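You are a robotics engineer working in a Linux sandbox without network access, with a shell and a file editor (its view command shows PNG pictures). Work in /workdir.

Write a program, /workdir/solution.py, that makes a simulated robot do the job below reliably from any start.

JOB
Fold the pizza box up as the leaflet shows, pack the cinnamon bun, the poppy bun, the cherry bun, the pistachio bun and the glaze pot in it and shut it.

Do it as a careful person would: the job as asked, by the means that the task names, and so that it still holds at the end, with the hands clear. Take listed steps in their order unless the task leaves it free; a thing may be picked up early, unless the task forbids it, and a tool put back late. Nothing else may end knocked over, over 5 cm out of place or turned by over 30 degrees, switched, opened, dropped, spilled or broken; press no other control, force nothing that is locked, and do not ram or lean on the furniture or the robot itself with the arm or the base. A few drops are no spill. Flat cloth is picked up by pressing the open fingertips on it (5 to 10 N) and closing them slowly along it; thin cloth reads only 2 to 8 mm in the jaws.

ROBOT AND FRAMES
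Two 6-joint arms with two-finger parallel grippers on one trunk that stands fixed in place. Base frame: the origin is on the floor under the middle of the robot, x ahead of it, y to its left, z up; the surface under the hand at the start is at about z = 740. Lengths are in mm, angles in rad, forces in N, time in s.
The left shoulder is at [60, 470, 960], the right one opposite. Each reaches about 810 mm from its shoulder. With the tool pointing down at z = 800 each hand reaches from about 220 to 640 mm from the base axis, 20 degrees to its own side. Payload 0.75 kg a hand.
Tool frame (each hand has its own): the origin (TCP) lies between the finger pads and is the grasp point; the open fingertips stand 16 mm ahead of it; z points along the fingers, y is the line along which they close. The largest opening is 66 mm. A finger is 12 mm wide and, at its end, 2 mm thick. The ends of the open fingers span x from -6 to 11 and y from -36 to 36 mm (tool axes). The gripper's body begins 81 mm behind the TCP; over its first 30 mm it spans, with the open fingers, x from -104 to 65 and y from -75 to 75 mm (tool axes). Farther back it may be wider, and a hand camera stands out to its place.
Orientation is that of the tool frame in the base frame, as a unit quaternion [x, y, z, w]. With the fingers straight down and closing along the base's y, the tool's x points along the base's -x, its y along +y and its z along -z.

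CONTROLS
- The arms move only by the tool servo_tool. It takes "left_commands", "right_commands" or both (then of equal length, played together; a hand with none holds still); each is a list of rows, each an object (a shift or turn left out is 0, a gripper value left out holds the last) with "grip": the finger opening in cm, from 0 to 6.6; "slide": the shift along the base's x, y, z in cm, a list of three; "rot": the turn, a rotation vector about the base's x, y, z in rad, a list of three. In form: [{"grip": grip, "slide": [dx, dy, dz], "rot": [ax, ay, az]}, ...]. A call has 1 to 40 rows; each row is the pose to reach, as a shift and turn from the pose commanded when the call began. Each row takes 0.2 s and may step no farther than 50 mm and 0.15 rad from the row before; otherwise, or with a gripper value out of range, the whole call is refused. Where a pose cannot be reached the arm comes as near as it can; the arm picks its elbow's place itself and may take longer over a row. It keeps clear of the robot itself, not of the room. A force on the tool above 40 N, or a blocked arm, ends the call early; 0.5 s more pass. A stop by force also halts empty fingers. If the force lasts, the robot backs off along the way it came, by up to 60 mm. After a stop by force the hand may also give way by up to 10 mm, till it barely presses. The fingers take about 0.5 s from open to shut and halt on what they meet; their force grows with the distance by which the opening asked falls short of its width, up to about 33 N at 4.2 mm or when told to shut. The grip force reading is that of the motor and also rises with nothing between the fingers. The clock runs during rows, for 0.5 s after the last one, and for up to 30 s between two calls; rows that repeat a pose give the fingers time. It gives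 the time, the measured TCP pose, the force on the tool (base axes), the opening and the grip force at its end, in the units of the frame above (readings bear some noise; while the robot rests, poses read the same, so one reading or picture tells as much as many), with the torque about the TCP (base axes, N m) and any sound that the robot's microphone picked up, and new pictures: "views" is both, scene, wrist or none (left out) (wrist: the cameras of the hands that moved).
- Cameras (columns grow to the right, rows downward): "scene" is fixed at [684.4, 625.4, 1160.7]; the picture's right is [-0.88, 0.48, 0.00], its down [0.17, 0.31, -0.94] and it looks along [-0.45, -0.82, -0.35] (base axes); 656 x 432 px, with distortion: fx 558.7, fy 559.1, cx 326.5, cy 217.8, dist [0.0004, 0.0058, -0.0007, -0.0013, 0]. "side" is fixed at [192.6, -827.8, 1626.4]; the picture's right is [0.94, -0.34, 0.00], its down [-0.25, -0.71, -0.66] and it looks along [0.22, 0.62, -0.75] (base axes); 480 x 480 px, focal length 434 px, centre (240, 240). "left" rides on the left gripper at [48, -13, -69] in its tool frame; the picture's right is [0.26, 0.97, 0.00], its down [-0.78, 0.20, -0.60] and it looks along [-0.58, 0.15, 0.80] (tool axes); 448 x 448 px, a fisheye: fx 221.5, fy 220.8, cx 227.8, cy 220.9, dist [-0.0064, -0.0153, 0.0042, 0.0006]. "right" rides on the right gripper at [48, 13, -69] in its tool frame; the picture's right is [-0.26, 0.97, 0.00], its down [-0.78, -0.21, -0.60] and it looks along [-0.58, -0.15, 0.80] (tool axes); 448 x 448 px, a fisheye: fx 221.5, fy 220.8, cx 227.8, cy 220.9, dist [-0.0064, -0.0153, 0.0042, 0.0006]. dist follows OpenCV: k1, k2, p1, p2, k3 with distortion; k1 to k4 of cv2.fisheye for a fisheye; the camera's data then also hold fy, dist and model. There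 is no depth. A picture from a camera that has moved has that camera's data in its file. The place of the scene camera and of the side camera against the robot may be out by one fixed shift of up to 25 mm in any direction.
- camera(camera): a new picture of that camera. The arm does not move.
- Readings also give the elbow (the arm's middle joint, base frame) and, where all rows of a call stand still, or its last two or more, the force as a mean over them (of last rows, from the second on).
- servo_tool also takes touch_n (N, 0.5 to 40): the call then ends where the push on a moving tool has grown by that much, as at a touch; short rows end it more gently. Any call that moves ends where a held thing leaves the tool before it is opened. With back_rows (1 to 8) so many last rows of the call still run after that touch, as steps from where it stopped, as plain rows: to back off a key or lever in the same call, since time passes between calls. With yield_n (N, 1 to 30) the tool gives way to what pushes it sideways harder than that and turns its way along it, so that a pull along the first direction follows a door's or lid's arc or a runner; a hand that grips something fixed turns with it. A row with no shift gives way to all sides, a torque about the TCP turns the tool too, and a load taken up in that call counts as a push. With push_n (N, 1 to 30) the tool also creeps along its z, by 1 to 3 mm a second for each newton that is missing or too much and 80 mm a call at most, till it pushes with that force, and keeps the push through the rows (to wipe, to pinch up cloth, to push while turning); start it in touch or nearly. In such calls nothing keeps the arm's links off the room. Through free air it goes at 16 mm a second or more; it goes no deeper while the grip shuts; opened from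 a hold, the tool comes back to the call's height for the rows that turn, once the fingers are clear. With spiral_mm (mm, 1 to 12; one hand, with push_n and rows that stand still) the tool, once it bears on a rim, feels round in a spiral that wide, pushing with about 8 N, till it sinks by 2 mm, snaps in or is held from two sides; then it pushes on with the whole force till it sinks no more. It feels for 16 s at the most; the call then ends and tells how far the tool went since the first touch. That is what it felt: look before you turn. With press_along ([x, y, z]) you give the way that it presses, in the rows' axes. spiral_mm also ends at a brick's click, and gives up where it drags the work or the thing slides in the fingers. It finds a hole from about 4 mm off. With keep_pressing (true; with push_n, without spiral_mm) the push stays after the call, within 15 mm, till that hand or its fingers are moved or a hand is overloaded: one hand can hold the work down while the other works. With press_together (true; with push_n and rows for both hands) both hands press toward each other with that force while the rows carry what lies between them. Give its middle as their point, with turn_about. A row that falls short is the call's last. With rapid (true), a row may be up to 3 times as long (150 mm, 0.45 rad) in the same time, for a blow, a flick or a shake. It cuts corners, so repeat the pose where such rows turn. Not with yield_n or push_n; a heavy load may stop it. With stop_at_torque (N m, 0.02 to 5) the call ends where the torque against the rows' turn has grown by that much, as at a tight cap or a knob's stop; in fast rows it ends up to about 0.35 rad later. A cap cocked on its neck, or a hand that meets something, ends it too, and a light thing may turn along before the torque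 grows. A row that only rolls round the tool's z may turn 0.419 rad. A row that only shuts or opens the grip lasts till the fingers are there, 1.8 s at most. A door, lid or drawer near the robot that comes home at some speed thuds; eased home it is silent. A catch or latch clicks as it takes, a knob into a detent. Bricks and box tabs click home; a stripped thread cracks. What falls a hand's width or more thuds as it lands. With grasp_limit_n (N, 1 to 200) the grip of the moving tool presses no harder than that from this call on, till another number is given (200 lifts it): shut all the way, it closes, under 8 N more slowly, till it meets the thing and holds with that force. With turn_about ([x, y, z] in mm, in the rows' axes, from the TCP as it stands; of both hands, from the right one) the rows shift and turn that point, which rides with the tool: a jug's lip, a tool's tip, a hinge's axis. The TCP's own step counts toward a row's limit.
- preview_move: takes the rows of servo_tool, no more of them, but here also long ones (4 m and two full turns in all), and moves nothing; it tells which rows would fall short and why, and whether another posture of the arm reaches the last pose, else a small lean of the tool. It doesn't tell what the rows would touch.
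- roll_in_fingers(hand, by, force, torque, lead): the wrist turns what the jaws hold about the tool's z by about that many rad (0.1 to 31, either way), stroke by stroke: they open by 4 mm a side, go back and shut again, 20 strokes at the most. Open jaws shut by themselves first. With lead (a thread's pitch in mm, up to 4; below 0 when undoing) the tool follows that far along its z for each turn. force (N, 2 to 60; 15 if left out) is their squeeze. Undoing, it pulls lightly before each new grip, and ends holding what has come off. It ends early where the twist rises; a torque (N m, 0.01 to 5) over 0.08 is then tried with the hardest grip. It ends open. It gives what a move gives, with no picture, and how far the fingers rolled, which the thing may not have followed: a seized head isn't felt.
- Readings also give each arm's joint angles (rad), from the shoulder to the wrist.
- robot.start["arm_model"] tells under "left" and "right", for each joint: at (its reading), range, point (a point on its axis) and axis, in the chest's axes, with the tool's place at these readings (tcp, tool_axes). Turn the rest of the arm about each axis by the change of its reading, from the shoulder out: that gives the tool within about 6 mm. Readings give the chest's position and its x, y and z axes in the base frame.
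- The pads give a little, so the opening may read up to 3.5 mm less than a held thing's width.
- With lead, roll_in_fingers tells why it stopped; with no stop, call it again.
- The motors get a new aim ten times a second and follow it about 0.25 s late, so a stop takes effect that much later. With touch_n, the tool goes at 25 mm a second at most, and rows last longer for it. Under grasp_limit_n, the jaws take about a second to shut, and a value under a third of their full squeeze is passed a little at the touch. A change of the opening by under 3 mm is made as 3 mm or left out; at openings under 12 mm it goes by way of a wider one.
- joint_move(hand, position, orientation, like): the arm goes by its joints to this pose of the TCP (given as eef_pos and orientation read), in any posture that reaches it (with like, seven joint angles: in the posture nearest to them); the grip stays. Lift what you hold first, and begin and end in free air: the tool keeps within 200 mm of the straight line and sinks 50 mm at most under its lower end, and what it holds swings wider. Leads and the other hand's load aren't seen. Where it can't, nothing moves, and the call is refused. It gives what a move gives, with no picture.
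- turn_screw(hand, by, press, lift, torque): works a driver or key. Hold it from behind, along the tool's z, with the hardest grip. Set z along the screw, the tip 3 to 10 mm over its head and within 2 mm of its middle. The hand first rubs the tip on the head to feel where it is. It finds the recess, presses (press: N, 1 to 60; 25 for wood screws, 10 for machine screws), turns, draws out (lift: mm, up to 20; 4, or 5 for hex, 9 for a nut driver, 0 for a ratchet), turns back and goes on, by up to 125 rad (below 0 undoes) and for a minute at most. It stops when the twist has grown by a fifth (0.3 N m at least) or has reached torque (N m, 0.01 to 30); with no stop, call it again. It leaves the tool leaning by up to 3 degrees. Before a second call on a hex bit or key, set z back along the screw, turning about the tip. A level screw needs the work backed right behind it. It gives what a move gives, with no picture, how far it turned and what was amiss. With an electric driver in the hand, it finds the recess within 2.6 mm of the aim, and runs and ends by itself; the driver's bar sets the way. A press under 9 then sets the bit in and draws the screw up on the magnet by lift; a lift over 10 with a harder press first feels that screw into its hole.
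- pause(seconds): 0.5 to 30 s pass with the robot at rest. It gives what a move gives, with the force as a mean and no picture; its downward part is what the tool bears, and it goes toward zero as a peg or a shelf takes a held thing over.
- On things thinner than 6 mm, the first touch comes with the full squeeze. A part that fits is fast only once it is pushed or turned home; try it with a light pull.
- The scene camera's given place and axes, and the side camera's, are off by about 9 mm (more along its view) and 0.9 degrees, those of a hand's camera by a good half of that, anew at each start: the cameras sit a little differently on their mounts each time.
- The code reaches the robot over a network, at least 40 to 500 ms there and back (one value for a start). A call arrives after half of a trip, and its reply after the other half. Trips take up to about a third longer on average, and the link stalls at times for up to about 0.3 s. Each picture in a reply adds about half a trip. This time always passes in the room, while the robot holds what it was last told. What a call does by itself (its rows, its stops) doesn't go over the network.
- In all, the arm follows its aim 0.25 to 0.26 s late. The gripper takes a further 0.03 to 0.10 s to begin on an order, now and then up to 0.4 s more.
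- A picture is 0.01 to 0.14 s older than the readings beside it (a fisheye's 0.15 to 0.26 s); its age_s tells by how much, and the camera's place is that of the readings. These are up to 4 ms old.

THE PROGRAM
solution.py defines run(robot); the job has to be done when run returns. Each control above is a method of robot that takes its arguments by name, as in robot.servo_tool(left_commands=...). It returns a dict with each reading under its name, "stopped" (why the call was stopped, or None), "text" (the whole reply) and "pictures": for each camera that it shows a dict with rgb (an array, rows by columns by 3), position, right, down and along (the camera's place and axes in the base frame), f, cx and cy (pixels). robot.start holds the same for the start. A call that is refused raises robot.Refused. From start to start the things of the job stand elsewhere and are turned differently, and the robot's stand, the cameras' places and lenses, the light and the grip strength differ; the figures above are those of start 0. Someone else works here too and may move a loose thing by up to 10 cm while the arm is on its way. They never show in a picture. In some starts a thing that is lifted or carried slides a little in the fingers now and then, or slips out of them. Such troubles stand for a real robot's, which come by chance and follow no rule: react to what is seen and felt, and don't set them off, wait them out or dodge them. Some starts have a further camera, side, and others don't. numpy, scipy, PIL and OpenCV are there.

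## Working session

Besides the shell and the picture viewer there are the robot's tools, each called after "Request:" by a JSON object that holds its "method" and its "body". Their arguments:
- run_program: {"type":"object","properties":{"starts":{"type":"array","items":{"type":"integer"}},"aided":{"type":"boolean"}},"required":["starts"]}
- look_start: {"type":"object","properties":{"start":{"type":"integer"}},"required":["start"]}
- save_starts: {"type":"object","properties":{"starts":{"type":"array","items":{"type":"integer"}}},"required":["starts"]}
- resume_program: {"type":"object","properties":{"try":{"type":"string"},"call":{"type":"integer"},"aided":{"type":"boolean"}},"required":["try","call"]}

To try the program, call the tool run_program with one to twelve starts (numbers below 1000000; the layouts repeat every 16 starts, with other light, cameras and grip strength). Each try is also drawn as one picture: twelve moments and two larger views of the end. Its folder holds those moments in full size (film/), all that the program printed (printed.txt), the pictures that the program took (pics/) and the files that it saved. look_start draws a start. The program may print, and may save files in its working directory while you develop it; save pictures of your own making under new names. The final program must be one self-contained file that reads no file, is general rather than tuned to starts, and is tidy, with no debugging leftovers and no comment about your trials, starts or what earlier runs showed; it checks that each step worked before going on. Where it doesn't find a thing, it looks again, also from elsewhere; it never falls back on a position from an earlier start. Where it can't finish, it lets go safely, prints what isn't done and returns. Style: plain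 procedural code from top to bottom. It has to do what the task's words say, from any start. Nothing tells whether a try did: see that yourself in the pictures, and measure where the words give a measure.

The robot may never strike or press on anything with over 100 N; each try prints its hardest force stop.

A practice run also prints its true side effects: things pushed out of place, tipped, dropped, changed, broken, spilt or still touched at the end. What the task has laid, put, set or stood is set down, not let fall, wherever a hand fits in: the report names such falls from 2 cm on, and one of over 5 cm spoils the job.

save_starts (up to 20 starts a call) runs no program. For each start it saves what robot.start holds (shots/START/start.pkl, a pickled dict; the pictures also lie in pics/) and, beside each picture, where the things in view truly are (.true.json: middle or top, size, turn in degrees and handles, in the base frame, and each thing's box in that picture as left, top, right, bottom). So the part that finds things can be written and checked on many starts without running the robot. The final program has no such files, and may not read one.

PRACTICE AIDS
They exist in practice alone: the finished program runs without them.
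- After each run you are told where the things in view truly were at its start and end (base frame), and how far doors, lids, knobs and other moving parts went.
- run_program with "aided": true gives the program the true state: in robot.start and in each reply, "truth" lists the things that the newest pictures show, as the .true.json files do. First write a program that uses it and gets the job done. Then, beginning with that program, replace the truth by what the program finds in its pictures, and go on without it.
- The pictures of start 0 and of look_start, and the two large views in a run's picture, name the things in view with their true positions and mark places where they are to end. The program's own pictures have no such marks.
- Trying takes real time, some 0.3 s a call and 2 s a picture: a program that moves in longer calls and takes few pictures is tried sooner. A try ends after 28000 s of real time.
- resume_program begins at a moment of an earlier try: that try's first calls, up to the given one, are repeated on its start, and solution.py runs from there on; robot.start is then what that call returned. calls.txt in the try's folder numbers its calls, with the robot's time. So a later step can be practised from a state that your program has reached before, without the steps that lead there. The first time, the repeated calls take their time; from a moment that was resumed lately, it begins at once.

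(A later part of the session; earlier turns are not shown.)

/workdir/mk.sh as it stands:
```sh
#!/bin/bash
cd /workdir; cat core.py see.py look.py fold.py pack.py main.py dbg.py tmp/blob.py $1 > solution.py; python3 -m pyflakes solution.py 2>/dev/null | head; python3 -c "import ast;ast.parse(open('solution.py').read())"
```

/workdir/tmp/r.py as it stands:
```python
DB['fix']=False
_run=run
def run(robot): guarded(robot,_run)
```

```bash
cd /workdir && cat fold.py
```

```text
# Flaps that are raised off the table: the middle of the crease, the way the flap points, its width, and the places
# along the crease where a hand may take it.
FLAPS = {"right side": ((91.5, 0), (1, 0), 53.0, (0, -40, 40)), "left side": ((-91.5, 0), (-1, 0), 53.0, (0, -40, 40)),
         "right wing": ((87, 258), (1, 0), 44.5, (0, -25, 25)), "left wing": ((-87, 258), (-1, 0), 44.5, (0, -25, 25)),
         "flap": ((0, 333.4), (0, 1), 44.3, (0, -35, 35)),
         "wall top": ((0, -149.5), (0, -1), 56.0, (0,)), "front wall": ((0, -96.5), (0, -1), 56.0, (0, -25, -50))}


def finger_at(point, R, offset, grip=None, force=None):
    """The step that puts the jaws' lowest corner, offset mm along their closing line, at a point."""
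    return step(point - R @ [3.5 - 5 * np.tanh(12 * R[2, 0]), offset, 0], R, grip, force)


def flap_step(hold, tilt, u, z, offset, grip=None, press=0.0):
    """The hand tilts inward over a flap's crease. The point of the jaws that lies offset mm inward of their middle
    is u mm outside the crease and z mm over the table."""
    name, flip, lean, along = hold
    (x, y), (dx, dy) = FLAPS[name][:2]
    out = box_way(dx, dy)
    R = tool_axes(np.sin(tilt) * out - np.cos(tilt) * UP, flip * out) @ rot_y(lean)
    return finger_at(on_box(x + along * dy, y + along * dx, z) + u * out, R, -flip * offset, grip, -press * UP)


def bite_poses(top):
    return [(-0.08, -5, 70, 33), (-0.08, -5, 3, 33)] + [(t, -18, 3, 30) for t in (top / 3, top / 1.5, top)]


def pinch_poses(top):
    return [(0, 25, 65, 0), (0, 25, 10, 0)] + [(t, -r * np.sin(t), r * np.cos(t), 0) for t, r in ((0, 28), (top / 2, 28), (top, 28), (top - 0.8, 85))]


def flap_hold(name, poses, hand="right"):
    """The best way for a hand to go through these poses at a flap, and its leeway."""
    best = (-np.inf, -1.0, None)
    for lean, along, flip in product((0, -0.17, 0.17, -0.35, 0.35, -0.5, 0.5), FLAPS[name][3], (1, -1)):
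        hold, cost = (name, flip, lean, along), 0.15 * abs(lean) + abs(along) / 2000
        if best[0] <= 0.12 - cost:
            room = leeway(hand, (flap_step(hold, *pose) for pose in poses))
            best = max(best, (min(room, 0.12) - cost, room, hold))
    return best[2], best[1]


def come_down(pose, grip, clear=20):
    """Brings the right hand to just over a pose, trims it there and lowers it."""
    travel("right", pose[0] + clear * UP, pose[1], grip, TABLE + 110)
    settle("right")
    move("right", pose[0], speed=50)


def tilt_at(name):
    along = true_pose("right")[1][:, 2]
    return np.arctan2(along @ box_way(*FLAPS[name][1]), -along[2])


def outer_height(name):
    tip, R = true_pose("right")
    return tip[2] + np.sign(R[:, 1] @ box_way(*FLAPS[name][1])) * R[2, 1] * ARM["right"]["width"] / 2


def bite(name, squeeze):
    """The outer finger slides over the table up to the flap's edge, the inner one stands on the card inside the crease,
    and the hand squeezes and tilts, which lifts the edge; then it lets the flap spring back."""
    arm, size, angle = ARM["right"], FLAPS[name][2], max(ANGLE[name], 0)
    flat = angle < np.radians(6)
    top = np.radians(33 if flat else 48)
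    hold = flap_hold(name, bite_poses(top))[0]
    reach = size * np.cos(angle) + 2 * np.sin(angle)
    width = min(OPEN, reach + 13)
    inset, level = width - reach, -0.04

    def sliding(u, press):
        return flap_step(hold, -0.085, reach + u, 0, -width / 2, width, press)

    def standing(tilt, w, grip, press):
        return flap_step(hold, tilt, -inset - 5, CARD, w / 2, grip, press)
    come_down(sliding(8, 3), width, 15 + size * np.sin(angle))
    follow({"right": [sliding(u, 3) for u in (8, 8, 5, 2, -1, -4, -5)] + [sliding(-5, 18)] * 2})
    if flat:
        ground = outer_height(name)
        for _ in range(4):
            follow({"right": [standing(level, width, width, 20)] * 2})
            gap = outer_height(name) - ground
            note("g%.1f" % gap)
            if gap > 0.15:
                level -= (gap - 0.2) / width
                break
            level += 0.015
    follow({"right": [standing(level, width, width, 20)] * 2 + [standing(level, width - 1, width - 12, 21)] * 4}, grasp_limit_n=squeeze)
    note("c%.0f" % (arm["width"] - width))
    inside = np.clip(arm["width"] + 1.5 - reach, 1, inset)
    tilts = np.r_[-0.02, 0.02, np.linspace(0, top, int(top / 0.08) + 1)[1:]]
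    rise = np.minimum(np.sin(angle) + (3 + inside * np.sin(tilts)) / size, 0.8)
    widths = size * np.sqrt(1 - rise ** 2) + inside * np.cos(tilts)
    widths += np.linspace(arm["width"] - widths[0], -3 * top, len(tilts))
    follow({"right": [standing(t, w, w - 9 - 8 * t, 21 - 8 * t) for t, w in zip(tilts, widths)]})
    if arm["width"] > widths[-1] - 9 or not flat:
        wait(4)
    note("t%.0f" % (arm["width"] - widths[-1]), name)
    tilt = tilt_at(name)
    follow({"right": [standing(tilt, w, w, 6) for w in np.linspace(arm["width"], OPEN, 5)] + [standing(tilt, OPEN, OPEN, 6)]
            + [flap_step(hold, tilt * (1 - u), (inset + 12) * min(2 * u, 1) - inset - 5, CARD + 24 * u, OPEN / 2) for u in np.linspace(0, 1, 8)]})
    move("right", arm["aim"][0] + 50 * UP)


def pinch_over(name, top):
    """Stands a half raised flap upright between the fingers and holds it bent far inward, so that it springs back to upright."""
    arm, size, angle = ARM["right"], FLAPS[name][2], ANGLE[name]
    hold, overlap = flap_hold(name, pinch_poses(top))[0], 0.34 * size
    high = max(0.9 * size + 2 - overlap, 30)
    low = np.clip(size * np.sin(angle) + 2 - overlap, CARD + 1, high)
    inner, outer = (low - 3) / np.tan(angle) - 2, size * np.cos(angle) + 2
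    middle = (inner + outer) / 2
    come_down(flap_step(hold, 0, middle, low, 0), abs(outer - inner) + 16, overlap + 15)
    follow({"right": [flap_step(hold, 0, middle, low, 0, 0)] * 3
            + [flap_step(hold, 0, middle * (1 - u), low + (high - low) * u, 0, 0) for u in np.linspace(0, 1, 9)[1:]]
            + [flap_step(hold, 0, 0, high, 0, 0)] * 2 + [flap_step(hold, 0, 0, high - 2, 0, 0, 6)] * 2}, grasp_limit_n=200)
    note("r%.1f" % arm["width"], name)
    radius = true_pose("right")[0][2] - TABLE - 1.5
    top = min(top, np.arctan((radius + 86 * np.cos(hold[2]) - 20 * np.sin(abs(hold[2]))) / 77))

    def pinched(t, press):
        return flap_step(hold, t, -radius * np.sin(t), 1.5 + radius * np.cos(t), 0, 0, press)
    if 0.8 < arm["width"] < 4:
        follow({"right": [pinched(t, 6) for t in np.linspace(0, top, 10)] + [pinched(top, 6)]})
        wait(7)
        note("o", name)
        follow({"right": [pinched(t, 2) for t in np.linspace(tilt_at(name), top - 0.8, 7)]})
        ANGLE[name] = 0.635 * (top + 1.4)
    move("right", arm["aim"][0], grip=30 if arm["width"] < 4 else OPEN, hold=3)
    move("right", arm["aim"][0] - 60 * arm["aim"][1][:, 2])


def ear_step(corner, flip, degrees, width, z=CARD, press=0.0):
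    """One finger stands on the floor inside a corner; the other is swung round it, from outside the side wall inward.
    The hand first leans back, so that the standing finger props the side wall, and at the end away from that wall."""
    sx, sy = corner

    def ahead(a):
        return box_way(-sx * np.sin(np.radians(a)), sy * np.cos(np.radians(a)))
    way, bias = ahead(degrees - 90), 0.08 * flip * sx * sy
    lean = np.interp(degrees, (75, 150), (-0.1, 0.27)) + bias
    upright = np.interp(-bias, (-0.1, 0.27), (75, 150))
    R = tool_axes(0.06 * way - np.tan(lean) * ahead(degrees) - UP, flip * way)
    point = on_box(65.5 * sx, 51.7 * sy, z) - 5 * (1 - np.tanh(12 * lean)) * ahead(upright)
    return finger_at(point, R, -flip * width / 2, width if width > 3 else 0, -press * UP)


EAR_SWEEP = [(a, np.interp(a, (66, 80, 95, 120, 135, 150), (66, 57, 44, 25, 14, 2))) for a in range(30, 151, 6)]


def ear_hold(corner):
    return max((leeway("right", [ear_step(corner, flip, *EAR_SWEEP[0], 75)] + [ear_step(corner, flip, *s) for s in EAR_SWEEP[::2]]), flip)
               for flip in (1, -1))[::-1]


def fold_ear(corner):
    arm = ARM["right"]
    flip, room = ear_hold(corner)
    travel("right", *ear_step(corner, flip, *EAR_SWEEP[0], 75)[:2], OPEN, TABLE + 90)
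    settle("right")
    follow({"right": line(arm["aim"], ear_step(corner, flip, *EAR_SWEEP[0]), 70) + [ear_step(corner, flip, *EAR_SWEEP[0], press=18)] * 2})
    for i in range(0, len(EAR_SWEEP), 4):
        follow({"right": [ear_step(corner, flip, *s, press=20) for s in EAR_SWEEP[i:i + 4]]}, grasp_limit_n=200)
    wait(5)
    note("e", corner)
    follow({"right": [ear_step(corner, flip, *s, press=12) for s in ((144, 11), (138, 19), (132, 27), (126, 34), (120, 41), (114, 47), (108, 53))]})
    move("right", arm["aim"][0] + 75 * UP)


def box_route(at, yaw):
    """The box's places on the way to a new one."""
    count = int(max(np.linalg.norm(at - BOX["at"]) / 13, abs(yaw - BOX["yaw"]) / 0.04)) + 1
    return [{"at": BOX["at"] + (at - BOX["at"]) * u, "yaw": BOX["yaw"] + (yaw - BOX["yaw"]) * u} for u in np.arange(count + 1) / count]


def best_path(route, holds, pose):
    """The right hand's steps along the box's route, in the best of these holds, which are given with their costs."""
    rated = []
    for cost, hold in holds:
        path = []
        for place in route:
            BOX.update(place)
            path.append(pose(*hold))
        rated.append((min(leeway("right", path[::3] + path[-1:]), 0.12) - cost, len(rated), path))
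    BOX.update(route[0])
    return max(rated)[2]


def haul(route, path):
    """Takes the box along its route; if the hand is stopped, the box has come as far as the hand."""
    try:
        follow({"right": path[:1] * 4 + path + path[-1:]}, grasp_limit_n=200)
    finally:
        BOX.update(route[np.argmin([np.linalg.norm(pose[0] - ARM["right"]["aim"][0]) for pose in path])])


def drag_box(route):
    """Presses the fingertips on the box's floor and draws it over the table."""
    def pose(closing, lean, spot):
        return finger_at(on_box(0, spot, CARD), tool_axes(-UP, box_way(*closing)) @ rot_y(lean), 0, 20, -18 * UP)
    holds = product(((1, 0), (-1, 0), (0, 1), (0, -1)), (0, -0.3, 0.3), (0, 50))
    path = best_path(route, [(0.15 * abs(hold[1]) + hold[2] / 2000, hold) for hold in holds], pose)
    come_down(path[0], 20)
    haul(route, path)
    move("right", path[-1][0] + 70 * UP)


def slide_box(route, walls):
    """Takes one of these standing walls between the fingers and slides the box over the table. A loose wall is eased
    upright by that; a locked one is eased outward, where it leaves room for the lid's wing."""
    def pose(*hold):
        tilt = -0.05 if ANGLE["front wall"] > 1.4 else ANGLE[hold[0]] + 0.05 - np.pi / 2
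        return flap_step(hold, tilt, -28 * np.sin(tilt), 28 * np.cos(tilt), 0, 0)
    holds = product(walls, (1, -1), (0, -0.3, 0.3), (0, -40, 40))
    path = best_path(route, [(0.15 * abs(hold[2]) + abs(hold[3]) / 2000, hold) for hold in holds], pose)
    tip, R = path[0][:2]
    travel("right", tip - 45 * R[:, 2], R, 40, TABLE + 110)
    settle("right")
    move("right", tip, speed=70)
    haul(route, path)
    move("right", path[-1][0], grip=30, hold=2)
    move("right", path[-1][0] - 50 * path[-1][1][:, 2])


def room_at(needs, gap, at, yaw):
    """The least margin, in mm, with the box at these places. A need is a kind and a point of the box: the right or the
    left hand has to reach it, the table has to be under it, or it has to be clear; the card keeps a gap from other things."""
    def spots(points):
        return at[:, None] + np.array(points, float) @ rot_z(yaw).T
    index = np.arange(0, len(BLANK["panel"]), 3)
    card = (mark_points(index, np.zeros(len(index))) - BOX["at"]) @ rot_z(BOX["yaw"])
    margins = [charted("clear", spots(card)) - gap + 15 * (card[:, 2] > 20), charted("inside", spots([(80, -80, 0), (80, 80, 0), (0, 240, 0)]))]
    for kind, x, y in needs:
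        spot = spots([(x, y, 0)])
        reach = np.hypot(spot[..., 0] - 60, spot[..., 1] - (470 if kind == "left" else -470))
        margins.append(615 - reach if kind == "left" else np.min([590 - reach, reach - 230, spot[..., 0] - 205], 0) if kind == "right" else charted(kind, spot))
    return np.hstack(margins).min(1)


def best_place(needs, gap, ease, turnable, pull):
    """The place and turn that leave the most room and ease, drawn toward the left shoulder by pull, on a way that is clear."""
    old, rates = dict(BOX), []
    places = np.stack(np.meshgrid(np.arange(300, 540, 6.0), np.arange(-420, 60, 6.0), [TABLE]), -1).reshape(-1, 3)
    yaws = np.pi + np.radians(np.arange(-18, 25, 6)) if turnable else np.array([old["yaw"]])
    cramped = min(room_at([], 3, old["at"][None], old["yaw"])[0], 0)
    for yaw in yaws:
        way = np.min([room_at([], 3, old["at"] + (places - old["at"]) * u, old["yaw"] + (yaw - old["yaw"]) * u) for u in (0.25, 0.5, 0.75)], 0)
        rates.append(np.minimum(room_at(needs, gap, places, yaw), 5 if pull else 40) + 3 * np.minimum(way - cramped, 0) - 25 * abs(yaw - np.pi)
                     - 0.02 * np.linalg.norm(places - old["at"], axis=1) - pull * np.linalg.norm(places[:, :2] - SHOULDER["left"], axis=1))
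    rates, tried = np.array(rates), []
    while len(tried) < 80 and rates.max() > max(tried, default=[-np.inf])[0]:
        i, j = np.unravel_index(rates.argmax(), rates.shape)
        BOX.update(at=places[j], yaw=yaws[i])
        tried.append((rates[i, j] + 250 * min(ease() - 0.12, 0), i, j))
        rates[np.hypot(100 * (yaws - yaws[i])[:, None], np.linalg.norm(places - places[j], axis=1)) < 17] = -np.inf
    BOX.update(old)
    return places[max(tried)[2]].copy(), yaws[max(tried)[1]]


def make_room(name, needs, gap, ease, enough=0.0, pull=0.0):
    """Moves the box, if it has too little room or the arms too little ease for the next piece of work, and looks at the
    named panel again."""
    for _ in range(3):
        walls = [wall for wall in ("right side", "left side") if ANGLE[wall] > 1.1]
        room = room_at(needs, gap, BOX["at"][None], BOX["yaw"])[0]
        if room > enough and ease() > 0.04 and (abs(BOX["yaw"] - np.pi) < 0.45 or not walls):
            return
        at, yaw = best_place(needs, gap, ease, bool(walls), pull)
        note("[room %.0f,%.2f>%.0f to %d,%d y%.0f]" % (room, ease(), room_at(needs, gap, at[None], yaw)[0], at[0], at[1], np.degrees(yaw)))
        if np.linalg.norm(at - BOX["at"]) < 10 and abs(yaw - BOX["yaw"]) < 0.06:
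            return
        if walls:
            attempt(slide_box, box_route(at, yaw), walls)
        else:
            attempt(drag_box, box_route(at, yaw))
        look_at(name, {})


def raise_flap(name, least, top, squeeze):
    """Works at a flap, by the means that suits its angle, till it keeps at least that many degrees. A pinch tilts it top
    degrees past upright; the squeeze of the bites grows for as long as they don't lift it."""
    crease, out, size = np.array(FLAPS[name][0]), np.array(FLAPS[name][1]), FLAPS[name][2]
    needs = [("right", *crease), ("right", *crease + 0.6 * size * out), ("inside", *crease + (size + 14) * out), ("clear", *crease + (size + 36) * out)]
    enough, force, top = 0, squeeze, np.radians(top)
    look_at(name, {name: (0, 30)})
    for _ in range(24):
        low = bool(ANGLE[name] < np.radians(29))
        make_room(name, needs, 18, lambda: min(flap_hold(name, poses)[1] for poses in [pinch_poses(top)] + low * [bite_poses(0.84)]), enough)
        enough = 0 if (attempt(bite, name, force) if low else attempt(pinch_over, name, top)) else 35
        look_at(name)
        if ANGLE[name] > np.radians(least):
            return
        force = min(1.13 * force, 16) if ANGLE[name] < np.radians(6) else squeeze
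        least -= 0 if low else 0.4
    raise Stuck("the %s does not stay up" % name)


def turn_ear_in(name):
    corner, enough = (1 if "right" in name else -1, 1 if "back" in name else -1), 0
    needs = [("right", 65 * corner[0], 52 * corner[1]), ("clear", 150 * corner[0], 80 * corner[1])]
    look_at(name, {name: (-9, 30)})
    for _ in range(5):
        make_room(name, needs, 8, lambda: ear_hold(corner)[1], enough)
        enough = 0 if attempt(fold_ear, corner) else 35
        look_at(name, {name: (-9, 105), PANELS[name][0]: (60, 96)})
        if ANGLE[name] > np.radians(72):
            return
    raise Stuck("the %s does not stay in" % name)


def floor_hold():
    """The step in which the right hand's fingertips hold the box's floor down, leaning back over the lid, and its leeway."""
    rated = []
    for lean in (0.5, 0.35):
        R = tool_axes(box_way(0, -np.sin(lean), -np.cos(lean)), box_way(1, 0))
        pose = finger_at(on_box(0, 5, CARD), R if R[:, 0] @ box_way(0, -1) > 0 else R @ rot_z(np.pi), 0, 40, -18 * UP)
        rated.append((pose, leeway("right", [pose])))
    return max(rated, key=lambda hold: min(hold[1], 0.1))


def lifting(wall, grip=0, back=0):
    """The jaws hold the inner wall near its edge, while the front wall stands at that angle."""
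    way = min(wall + ANGLE["wall top"], 1.71)
    return way - np.pi / 2, 53 * np.cos(wall) + (38 + back) * np.cos(way), 1.5 + 53 * np.sin(wall) + (38 + back) * np.sin(way), 0, grip


def ploughing(wall, gap=0, back=0):
    """The back of the inner finger lies under the top of the front wall, which stands at that angle."""
    slant = np.interp(wall, (0.6, 1.1), (0.62, 0.8))
    face = slant - 0.35
    offset = 3.5 + gap + max(0, 9 * np.sin(wall + face - np.pi / 2))
    u = 55 * np.cos(wall) + (back - 9) * np.sin(face) + offset * np.cos(face)
    z = 1.5 + 55 * np.sin(wall) + (back - 9) * np.cos(face) - offset * np.sin(face)
    return -slant, u, z, 7, 14, 0


def folding(degrees):
    """The outer finger props the upright front wall; the inner one has brought the inner wall round by that angle from flat."""
    slope, tilt, lever = np.radians(degrees), np.interp(degrees, (150, 215), (0.8, 0)), np.interp(degrees, (180, 250), (25, 39))
    u = -6.5 + lever * np.cos(slope) + 1.5 * np.sin(slope)
    z = np.interp(degrees, (145, 190), (58, 54)) + lever * np.sin(slope) - 1.5 * np.cos(slope)
    width = (1.5 - u) / np.cos(tilt)
    return -tilt, u, z, width / 2, width, np.interp(degrees, (165, 220), (0, 6))


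CLIMB = [(3, 50, 14), (3, 54, 14), (1.5, 57, 17), (-2, 60, 20), (-6, 62, 23), (-10, 64, 26), (-14, 66, 29), (-18, 68, 32), (-22, 70, 36), (-26, 71, 40)]


def roll_hold():
    return flap_hold("front wall", [lifting(0, back=45), lifting(0), lifting(1.25), ploughing(0.6, 12, 50), ploughing(0.6, 12)]
                     + [folding(degrees) for degrees in (150, 180, 215, 250)] + [(0, 1.5, 65, -15)], "left")


def left_through(hold, poses, **options):
    follow({"left": [flap_step(hold, *pose) for pose in poses]}, **options)


def left_to(hold, over, pose, grip):
    travel("left", *flap_step(hold, *over)[:2], grip, TABLE + 130)
    settle("left")
    move("left", flap_step(hold, *pose)[0], speed=60)


def crease_front(hold):
    """Takes the inner wall, which stands up from the front wall, and lifts that far enough to keep a slope."""
    arm, angle = ARM["left"], ANGLE["front wall"]
    left_to(hold, lifting(angle, back=45), lifting(angle), 34)
    left_through(hold, [lifting(angle)] * 5, grasp_limit_n=200)
    note("w%.1f" % arm["width"], "roll")
    if not 0.8 < arm["width"] < 4:
        raise Hindered
    left_through(hold, [lifting(wall) for wall in np.linspace(angle, 1.25, 20)])
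    wait(5)
    note("", "roll")
    left_through(hold, [lifting(wall) for wall in np.linspace(1.25, 0.7, 7)])
    ANGLE["front wall"] = 0.6
    move("left", arm["aim"][0], grip=34, hold=2)
    move("left", arm["aim"][0] - 40 * arm["aim"][1][:, 2])
    note("", "roll")


def fold_inner_wall(hold):
    """Pushes the front wall upright, climbs over it with one finger and folds the inner wall down over the ears."""
    angle = ANGLE["front wall"]
    left_to(hold, ploughing(angle, 12, 50), ploughing(angle, 8), 14)
    path = [ploughing(wall) for wall in np.linspace(angle, np.pi / 2, 12)]
    path += [(-0.8, u, z, width / 2, width, 0) for u, z, width in CLIMB] + [folding(degrees) for degrees in range(150, 251, 5)]
    for i in range(0, len(path), 4):
        left_through(hold, path[i:i + 4], grasp_limit_n=200)
        note("F%.0f:" % NOW["reply"]["left_force"][2], "roll")


def stroke_home(hold):
    """Closes the fingers on the double wall and strokes it down, harder each time, till its tabs click into the floor."""
    arm = ARM["left"]
    for squeeze in (9, 12, 15):
        for width in (18, 15, 12, 9, 7, 7):
            left_through(hold, [(0, 1.5, 16, -max(width, arm["width"] - 2) / 2, min(width, arm["width"]) - 2, 3)] * 3, grasp_limit_n=200)
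            note("w%.1f g%.0f:" % (arm["width"], NOW["reply"]["left_gripper_force"]), "roll")
            if arm["width"] < 10:
                break
        left_through(hold, [(0, 1.5, 16, -4.5, 0, 3)] * 3 + [(0, 1.5, z, -4.5, 0, 2 * squeeze) for z in (16, 14, 12, 10, 8, 8)], grasp_limit_n=squeeze)
        note("S w%.1f z%.1f F%.0f " % (arm["width"], true_pose("left")[0][2] - TABLE, NOW["reply"]["left_force"][2]), "roll")
        left_through(hold, [(0, 1.5, 9, -width / 2, width, 2) for width in (9, 14, 14, 18, 22)])
        note("", "heard")
        if NOW["clicks"] >= 2:
            break
    left_through(hold, [(0, 1.5, 12, -13, 30)] * 2 + [(0, 1.5, z, -11, 30) for z in (30, 48, 66)])


def roll_over():
    """The right hand holds the floor down while the left one does what is left to do at the front wall."""
    hold, pose = roll_hold()[0], floor_hold()[0]
    come_down(pose, 40, 30)
    follow({"right": [pose] * 3})
    if ANGLE["front wall"] < np.radians(25):
        crease_front(hold)
    if ANGLE["front wall"] < np.radians(80):
        fold_inner_wall(hold)
    else:
        left_to(hold, (0, 1.5, 75, -12), (0, 1.5, 16, -12), 36)
    stroke_home(hold)
    move("right", ARM["right"]["aim"][0] + 90 * UP)


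def calibrate_left():
    """Calibrates the left hand against the box, which has to stay where the right hand saw it."""
    for _ in range(3):
        before = BOX["at"].copy()
        good = calibrate(use_hand("left"), (-120, 0), 12)
        look_at("front wall", {})
        if good and np.linalg.norm(BOX["at"] - before) < 6:
            return
    raise Stuck("the left hand's camera can't be made to agree with the right one's")


def lock_front():
    needs = [("left", 50, -96.5), ("clear", 50, -160), ("clear", 0, -160), ("right", 0, 5)]
    NOW["clicks"] = 0
    for _ in range(6):
        make_room("front wall", needs, 0, lambda: min(roll_hold()[1], floor_hold()[1]), 20)
        calibrate_left()
        attempt(roll_over)
        if NOW["clicks"] >= 2:
            ANGLE.update({name: np.pi / 2 for name in PANELS if "front" in name or "side" in name or name in family("wall top")})
        look_at("front wall", {"front wall": (0, 96), "wall top": (40, 105), "inner wall": (0, 105)} if NOW["clicks"] < 2 else {"front wall": (40, 96)})
        if NOW["clicks"] >= 2 and ANGLE["front wall"] > np.radians(82):
            return
    raise Stuck("the front wall's tabs don't click home")
```

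```bash
cd /workdir && cat pack.py
```

```text
BUN, POT = 27.0, 21.5
GOODS = {"cinnamon bun": BUN, "poppy bun": BUN, "cherry bun": BUN, "pistachio bun": BUN, "glaze pot": POT}
SLOTS = dict(zip(GOODS, ((41, 42), (-41, 42), (-41, -40), (41, -40), (0, 1))))
# The logarithms of a filling's red, green and blue, less those of the dough.
FILLINGS = {"cinnamon bun": (-0.67, -0.8, -0.45), "poppy bun": (-1.1, -0.87, -0.25),
            "cherry bun": (-0.4, -0.9, -0.45), "pistachio bun": (-0.5, -0.13, -0.17)}
THINGS = {}
SPOKES = np.array([(np.cos(a), np.sin(a), 0) for a in np.arange(32) * np.pi / 16])


def round_rates(view, feet, radius, slack):
    """How well a picture shows a bun, or the pot, standing at each of these places, from -1 to 1. A bun is yellower than
    all around it; the pot's lid is a white ring round a yellow label."""
    green, blue = view["logs"][..., 1], np.where(view["free"] > 0, view["logs"][..., 2], np.nan)

    def ring(image, height, size):
        at = pixels(view, feet[:, None] + height * UP + np.asarray(size)[..., None] * SPOKES)
        return cv2.remap(np.float32(image), np.float32(at), None, cv2.INTER_LINEAR, borderValue=np.nan)

    def rate(contrast):
        return np.nansum(np.tanh(contrast), axis=1) / np.maximum(np.isfinite(contrast).sum(1), 18)
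    if radius == POT:
        label, white, around = ([ring(image, 29, size) for image in (blue, green - blue)] for size in (14.5 - slack / 2, 19.0, 22.5 + slack))
        return rate(np.min([white[0] - label[0] - 0.15, label[1] - white[1], white[0] - around[0]], 0) / 0.25)
    sight = feet + 12 * UP - eye(view)[1]
    outline = np.hypot(BUN, 15 * (sight / sight[:, 2:]) @ SPOKES.T)
    return rate((ring(green - blue, 12, outline - slack) - ring(green - blue, 12, outline + slack)) / 0.25)


def spot_round(views, radius, centre, span, heights, most=1):
    """The likeliest places of such a thing within span of a point, standing at one of these heights, each with its rating."""
    def grid(middle, reach, stride, levels):
        steps = np.arange(-reach, reach + 1e-6, stride)
        return np.stack(np.meshgrid(middle[0] + steps, middle[1] + steps, levels), -1).reshape(-1, 3)

    def rates(feet, slack):
        return np.mean([round_rates(view, feet, radius, slack) for view in views], 0)
    feet, found = grid(centre, span, 3, [np.mean(heights[:2])]), []
    rough = rates(feet, 4.5)
    for _ in range(most):
        near = grid(feet[rough.argmax()], 5, 0.5, heights)
        rough[np.linalg.norm(feet - feet[rough.argmax()], axis=1) < 1.5 * radius] = -1
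        fine = rates(near, 2.5)
        weights = np.exp((fine - fine.max()) / 0.02) * (near[:, 2] == near[fine.argmax(), 2])
        found.append((fine.max(), weights @ near / weights.sum()))
    return found


def filling(view, foot):
    """The colour of a bun's middle against that of its dough."""
    def colours(sizes):
        at = pixels(view, foot + np.concatenate([size * SPOKES + (28 - size ** 2 / 50) * UP for size in sizes]))
        return np.stack([sample(channel, at) for channel in np.moveaxis(view["logs"], -1, 0)], -1)
    middle = colours(np.arange(1, 7.1))
    return np.median(middle[middle[:, 0].argsort()[:24]], 0) - np.median(colours(np.arange(8, 21, 2)), 0)


def in_box(point, margin=0.0):
    return np.abs((point - BOX["at"]) @ rot_z(BOX["yaw"]))[:2].max() < 90 - margin


def find_goods(near):
    """Looks for the goods whose places aren't known, first near a point, then all over the table, and closely at each."""
    def taken(foot):
        return any(np.linalg.norm((foot - other)[:2]) < GOODS[name] + 12 for name, other in THINGS.items())
    for target in [near, BOX["at"]] + [np.array([x, y, TABLE]) for y in (130, 300, -30, -330) for x in (370, 520)]:
        hand = use_hand("left" if target[1] > 0 else "right")
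        wide = take_views(hand, target, [np.zeros(3)], 280)
        for radius in (BUN, POT):
            for rate, foot in spot_round(wide, radius, target, 180, [TABLE + 6], 5) if wide else []:
                missing = [name for name in GOODS if GOODS[name] == radius and name not in THINGS]
                if rate < 0.3 or not missing or taken(foot):
                    continue
                hand = use_hand("left" if foot[1] > 0 else "right")
                away = np.r_[unit(foot[:2] - SHOULDER[hand]), 0]
                views = take_views(hand, foot, [0.1 * away + side * np.cross(away, UP) for side in (0.42, -0.42)], 180)
                if views:
                    rate, foot = spot_round(views, radius, foot, 9, TABLE + np.array([CARD, 15, 27] if in_box(foot) else [0, 10, 21]))[0]
                    note("{%.2f" % rate)
                    if rate > 0.5 and not taken(foot):
                        colour = np.mean([filling(view, foot) for view in views], 0)
                        THINGS[min(missing, key=lambda name: np.linalg.norm(colour - FILLINGS.get(name, 0)))] = foot
                        note("}", ("thing", foot))
        if len(THINGS) == len(GOODS):
            return
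    raise Stuck("not to be found: " + ", ".join(name for name in GOODS if name not in THINGS))


def confirm(hand, name, foot):
    """Tells whether the hand's camera shows the thing about there. If so its place is noted, otherwise forgotten."""
    rate, THINGS[name] = spot_round([photograph(hand)], GOODS[name], foot, 6, [foot[2]])[0]
    note("(%.2f %.1f,%.1f)" % (rate, *(THINGS[name] - foot)[:2]), ("thing", THINGS[name]))
    if rate < 0.4:
        del THINGS[name]
    return name in THINGS


def hand_points(width):
    """Points all over the outside of a hand, in tool axes from its fingertips."""
    fingers = [(x, s * (width / 2 + y), -d) for d in range(0, 81, 5) for s in (1, -1)
               for x in np.linspace(-1.5 - 0.49 * d, 8.5 + 0.2 * d, 3) for y in (0, 2 + 0.364 * d)]
    rail = [(x, y, -89) for x in (-20, 20) for y in range(-77, 78, 7)]
    camera = [(x, y, -84) for x in range(40, 65, 6) for y in (-30, 0, 30)]
    back = [(x, y, -110) for x in range(-106, -40, 6) for y in (-25, 25)]
    return np.array(fingers + rail + camera + back, float)


def clearance(points, names):
    """How far points keep from the box's walls, its lid's flaps and these goods."""
    x, y, z = ((points - BOX["at"]) @ rot_z(BOX["yaw"])).T
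    walls = np.maximum(np.abs(np.maximum(np.abs(x) - 91.5, np.abs(y - 1) - 92)) - 2, z - 56)
    front = np.max([np.abs(x) - 93, np.abs(y + 93) - 5, z - 57], axis=0)
    lid = np.max([np.abs(x) - 90, 156 - y, y - 336, z - 47], axis=0)
    goods = []
    for name in names:
        aside, up = np.linalg.norm(points[:, :2] - THINGS[name][:2], axis=1) - GOODS[name], points[:, 2] - THINGS[name][2] - 29
        goods.append(np.max([aside, up, 0.7 * (aside + up + 7 * (GOODS[name] == BUN))], axis=0))
    return np.min([walls, front, lid] + goods)


def round_grasp(name, foot, heading, lean):
    """The pose in which the pads meet a round thing a little over its middle."""
    R = tool_axes(-UP, (np.cos(heading), np.sin(heading), 0)) @ rot_y(lean)
    return foot + (16 if GOODS[name] == BUN else 20) * UP + R @ [-3.5, 0, 8], R


def rate_grasps(name, foot, width):
    """For each hand and lean, how well the best heading suits a thing that stands there, and that heading."""
    body, rated = hand_points(width), {}
    for lean in (0.0, -0.15, 0.15, -0.3, 0.3, -0.42, 0.42):
        headings = BOX["yaw"] + np.radians(np.arange(0, 360, 15))
        poses = [round_grasp(name, foot, heading, lean) for heading in headings]
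        room = [min(clearance(tip + body @ R.T, set(THINGS) - {name}) + 2, 8) / 80 for tip, R in poses]
        for hand in ARM:
            rates = [min(free, leeway(hand, [(tip, R), (tip + 75 * UP, R)])) for free, (tip, R) in zip(room, poses)]
            rates = [rate - 0.003 * abs(joints_for(hand, *pose)[5]) if rate > -1 else rate for rate, pose in zip(rates, poses)]
            rated[hand, lean] = max(zip(rates, headings))
    return rated


def best_carry(pick, place):
    """The rating, hand, lean and two headings of the best way from one rated place to another."""
    return max((min(pick[key][0], place[key][0]) - 0.02 * abs(key[1]),) + key + (pick[key][1], place[key][1]) for key in pick)


def next_carry(name, goal, spots):
    """Where to set a thing down next and how: at its goal, or else at a spot from which the other hand can take it there."""
    pick, place = rate_grasps(name, THINGS[name], OPEN), rate_grasps(name, goal, 2 * GOODS[name] + 5)
    ways = [(best_carry(pick, place)[0] + 0.02, tuple(goal), best_carry(pick, place))]
    for spot in spots if ways[0][0] < 0.04 else []:
        if all(np.linalg.norm((foot - spot)[:2]) > GOODS[other] + GOODS[name] + 10 for other, foot in THINGS.items()):
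            there = rate_grasps(name, spot, OPEN)
            ways.append((min(best_carry(pick, there)[0], best_carry(there, place)[0]), tuple(spot), best_carry(pick, there)))
    rate, spot, way = max(ways)
    note("[%s %s %.3f l%.2f]" % (name[:3], way[1][0], rate, way[2]))
    if rate < -0.06:
        raise Stuck("the %s can't be reached" % name)
    return (np.array(spot),) + way[1:]


def lower(hand, tip, heights):
    for height in heights:
        move(hand, tip + height * UP, speed=50, carrying=True)
        settle(hand, 1.5, 2)


def set_down(hand, name, foot, heading, lean):
    """Takes what the hand holds over the walls to a place, lets it go there and looks whether it stands."""
    tip, R = round_grasp(name, foot, heading, lean)
    over = tip + (TABLE + 70 - foot[2]) * UP
    travel(hand, over, R, None, over[2] + 30 * abs(lean), True)
    settle(hand)
    lower(hand, tip, (28, 8))
    move(hand, tip - 0.5 * UP, speed=20)
    follow({hand: [step(*ARM[hand]["aim"], 2 * GOODS[name] + 7)] * 4})
    move(hand, over, speed=90)
    move(hand, over, grip=OPEN)
    confirm(hand, name, foot)


def carry(name, foot, hand, lean, pick_heading, place_heading):
    """Takes a thing gently to a new place, or back if the way is barred. Afterwards it is among THINGS only if it is seen to stand."""
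    tip, R = round_grasp(name, THINGS[name], pick_heading, lean)
    travel(use_hand(hand), tip + 45 * UP, R, OPEN, TABLE + 95)
    settle(hand)
    if not confirm(hand, name, THINGS[name]):
        return
    stand, soft = THINGS.pop(name), GOODS[name] == BUN
    tip = round_grasp(name, stand, pick_heading, lean)[0]
    lower(hand, tip, (20, 0))
    follow({hand: [step(tip, R, 46 if soft else 0)] * 9}, grasp_limit_n=200 if soft else 8)
    note("w%.1f g%.1f" % (ARM[hand]["width"], NOW["reply"][hand + "_gripper_force"]))
    if not 34 < ARM[hand]["width"] < 50:
        raise Hindered
    try:
        set_down(hand, name, foot, place_heading, lean)
    except Hindered:
        if "held thing left" in NOW["reply"]["text"] or not 34 < ARM[hand]["width"] < 48:
            raise
        set_down(hand, name, stand, pick_heading, lean)


def review_box():
    """Looks into the box; goods that aren't where they are thought to be are forgotten."""
    views = take_views(use_hand("right"), on_box(0, 0), (box_way(0.3, -0.1), box_way(-0.3, -0.1)), 230)
    note("", ("look", "floor"))
    if not views or not track(views, {}):
        look_at("front wall", {})
    for name in [name for name in THINGS if views]:
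        rate, THINGS[name] = spot_round(views, GOODS[name], THINGS[name], 6, [THINGS[name][2]])[0]
        note("<%.2f>" % rate, ("thing", THINGS[name]))
        if rate < 0.25:
            del THINGS[name]


def pack():
    """Sets the goods down in the box in their order, each in its slot, till all are seen there."""
    def all_in():
        return all(name in settled and name in THINGS and in_box(THINGS[name], GOODS[name] - 4) and THINGS[name][2] < TABLE + 8 for name in GOODS)
    near, settled, spots = on_box(0, -250), set(), []
    for _ in range(30):
        if len(THINGS) < len(GOODS):
            find_goods(near)
        if all_in():
            review_box()
            if all_in():
                return
            continue
        name = next(name for name in GOODS if name not in settled or np.linalg.norm(THINGS[name] - on_box(*SLOTS[name], CARD)) > 8)
        spots += [] if in_box(THINGS[name]) else [THINGS[name]]
        note("\n")
        way = next_carry(name, on_box(*SLOTS[name], CARD), spots + [on_box(x, -40, CARD) for x in (41, -41, 0)])
        settled.discard(name)
        if attempt(carry, name, *way) and name in THINGS:
            settled.add(name)
        else:
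            near = np.r_[ARM[way[1]]["aim"][0][:2], TABLE]
            THINGS.clear()
            review_box()
    raise Stuck("the box could not be packed")


def lid_point(back, lid, s, d):
    """The point s mm along the lid and d mm off its inner face, at these angles of the back wall and the lid."""
    total = back + lid
    return on_box(0, 96.5 + 53.2 * np.cos(back) + s * np.cos(total) - d * np.sin(total),
                  1.5 + 53.2 * np.sin(back) + s * np.sin(total) + d * np.cos(total))


def shoehorn(share, out=0.0):
    """The jaws round the front wall lean outward, so that the back of the inner finger guides the lid's flap in."""
    width = 11 + 5.5 * share
    return -0.55 * share, 1.8 + 0.52 * out, 44 - 3 * share + 0.85 * out, -width / 2, width


def front_hold():
    return flap_hold("front wall", [(0, -3.4, 100, 0), (0, -3.4, 37, 0), shoehorn(1), shoehorn(1, 50)], "left")


def lid_lift():
    """The steps by which the right hand, holding a wing, swings lid and back wall up, and their leeway."""
    def plan(side):
        inward, path = ANGLE["right wing" if side > 0 else "left wing"] - np.pi / 2, []
        for back in np.radians(np.arange(0, 73, 4)):
            tilt = 0.28 * back
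            across = box_way(side * np.cos(inward), -np.sin(inward) * np.sin(back), np.sin(inward) * np.cos(back))
            along = box_way(0, np.sin(tilt), -np.cos(tilt))
            R = tool_axes(along - across * (along @ across), across)
            R = R if R[:, 0] @ box_way(0, 1) > 0 else R @ rot_z(np.pi)
            path.append(step(lid_point(back, 0, 115, 32) + box_way(side * (87 - 32 * np.sin(inward)), 0) + R @ [-3.5, 0, 8], R, 0))
        return path, leeway("right", path)
    return max((plan(side) for side in (1, -1)), key=lambda rated: rated[1])


def crease_back_wall():
    """Takes a wing lightly, so that it can turn between the fingers, and swings the lid up; it keeps a slope afterwards."""
    path = lid_lift()[0]
    come_down(path[0], 30, 35)
    follow({"right": path[:1] * 7 + path}, grasp_limit_n=8)
    note('lift', 'lid')
    wait(5)
    follow({"right": path[::-1][:10]})
    move("right", ARM["right"]["aim"][0], grip=25, hold=3)
    move("right", ARM["right"]["aim"][0] + 75 * UP)
    ANGLE["back wall"] = 0.37


def lid_push(total, gap=0.0, press=0.0):
    """The closed fingers stand against the outside of the lid; back wall and lid make that angle together.
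    While the lid is steep they push low on it, or the box would tip."""
    degrees = np.degrees(total)
    tilt = np.radians(np.interp(degrees, (30, 100, 180), (45, 38, 15)))
    R = tool_axes(box_way(0, -np.sin(tilt), -np.cos(tilt)), box_way(1, 0))
    R = R if R[:, 0] @ box_way(0, -1) > 0 else R @ rot_z(np.pi)
    back, way = min(total, np.pi / 2), max(total, np.pi / 2 - tilt + 0.19)
    inset = np.interp(degrees, (85, 112, 150, 180), (20, 85, 85, 60))
    point = lid_point(back, total - back, 183.7, -1.5 - gap) - inset * box_way(0, np.cos(way), np.sin(way))
    corner = np.interp(total + tilt, np.radians((170, 190)), (8.5, -1.5))
    return step(point - corner * R[:, 0], R, 0, -press * UP)


def lid_ease():
    return min(front_hold()[1], lid_lift()[1], leeway("right", [lid_push(total, 10) for total in np.linspace(0.3, np.pi, 8)]))


def swing_lid():
    """The left hand holds the front wall and then guides the flap in, while the right one pushes the lid over from behind."""
    hold, gripping = front_hold()[0], (0, -3.4, 37, 0)
    use_hand("left")
    left_to(hold, (0, -3.4, 75, 0), gripping, 30)
    left_through(hold, [gripping + (0,)] * 5 + [gripping + (0, 5)] * 2, grasp_limit_n=200)
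    if not 5 < ARM["left"]["width"] < 14:
        raise Hindered
    if ANGLE["back wall"] < 0.2:
        crease_back_wall()
        look_at("lid", {"back wall": (0, 60), "lid": (-9, 20)}, True)
    start = ANGLE["back wall"] + ANGLE["lid"]
    if start < 0.2:
        raise Hindered
    tip, R = lid_push(start, 10)[:2]
    behind = tip + box_way(0, 45, 0)
    travel("right", behind, R, 0, behind[2] + 90)
    move("right", tip, speed=60)
    follow({"right": [lid_push(total) for total in np.linspace(start, np.radians(118), 34)]})
    note('118', 'lid')
    left_through(hold, [gripping] * 2 + [gripping + (11,)] * 3 + [shoehorn(share) for share in np.linspace(0, 1, 8)] + [shoehorn(1)] * 2)
    for degrees in range(118, 172, 6):
        follow({"right": [lid_push(total) for total in np.radians(degrees + np.arange(1.5, 6.1, 1.5))]})
        lag = np.linalg.norm(true_pose("right")[0] - ARM["right"]["aim"][0])
        note("L%.0f" % lag, 'lid' if degrees in (130, 148, 166) else None)
        if lag > 13:
            follow({"right": [lid_push(total) for total in np.linspace(np.radians(degrees), 0.9, 20)]})
            raise Hindered
    follow({"right": [lid_push(np.radians(172), press=5)] * 3})
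    left_through(hold, [shoehorn(1, out) for out in (0.1, 5, 10, 20, 35, 50)])
    note('out', 'lid')


def shut_lid():
    if ANGLE["lid"] < np.radians(66):
        swing_lid()
    else:
        come_down(lid_push(np.radians(172)), 0, 70)
    follow({"right": [lid_push(total, press=5) for total in np.radians(np.linspace(172, 180, 6))] + [lid_push(np.pi, press=10)] * 3})
    note('press', 'lid')
    wait(6)
    move("right", ARM["right"]["aim"][0] + 30 * UP, speed=30)
    note('off', 'lid')
    move("right", ARM["right"]["aim"][0] + 100 * UP, speed=80)


def close_box():
    needs = [("clear", x, -125) for x in (-90, 0, 90)]
    look_at("front wall", {})
    for _ in range(4):
        if ANGLE["back wall"] < 0.2:
            make_room("front wall", needs, 5, lid_ease, -15)
        attempt(shut_lid)
        hand, sprung = use_hand("right"), dict(ANGLE)
        ANGLE.update({name: np.pi / 2 for name in PANELS if name != "floor"})
        note("", ("look", "floor"))
        if not track(take_views(hand, on_box(0, -40, 50), (box_way(0.7, -0.3), box_way(-0.7, -0.3))), {"lid": (66, 93)}):
            ANGLE.update(sprung)
            look_at("lid", {"back wall": (0, 75), "lid": (-6, 60)})
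        if ANGLE["back wall"] + ANGLE["lid"] > np.radians(176):
            return
    raise Stuck("the lid does not stay shut")
```

```bash
cd /workdir && timeout 550 python3 mock.py 077_start102 2>&1 | tail -5; ./mk.sh tmp/r.py
```

```text
|2 rs0 |2 rs18 |2 rs36 |2 rs87 |2 ls0 |2 ls18 |2 ls36 |2 ls87 |2 rfe0 |2 rfe80 rs87 |2 lfe0 [room 24,0.02>41 to 462,-270 y180] |2 |2 lfe80 ls87 |2 lbe0 |2 lbe80 ls87 |2 rbe0 |2 rbe80 rs87 |2 wt0 [room 30,0.00>42 to 426,-294 y180] |2 |2 wt18 |2 wt36 |2 wt60 [room -124,-1.00>-15 to 408,-156 y162] |2 [room -15,0.10>-15 to 408,-156 y162] |2 |2 fw90 |2 f0 [room -17,0.11>42 to 420,-168 y180] |2 |2 f18 |2 f36 |2 f87 |2 rw0 [room -26,0.13>38 to 456,-330 y186] |2 |2 rw18 |2 rw36 |2 rw87 |2 lw0 |2 lw18 |2 lw36 |2 lw87 [room 72,-1.00>7 to 384,-120 y180] |2 [room 7,0.14>7 to 384,-120 y180] [cin r 0.107 l0.30] [pop l 0.089 l-0.42] [pop r 0.113 l0.15] [che l 0.050 l-0.42] [pis l 0.059 l-0.42] [gla l 0.087 l-0.42] [gla r 0.107 l-0.30] |2 |2 |2 bw21 l0 |2 l90 
END layout 6 calls 731 t 1368 cpu 24 box [ 384. -120.  740.] 180
```

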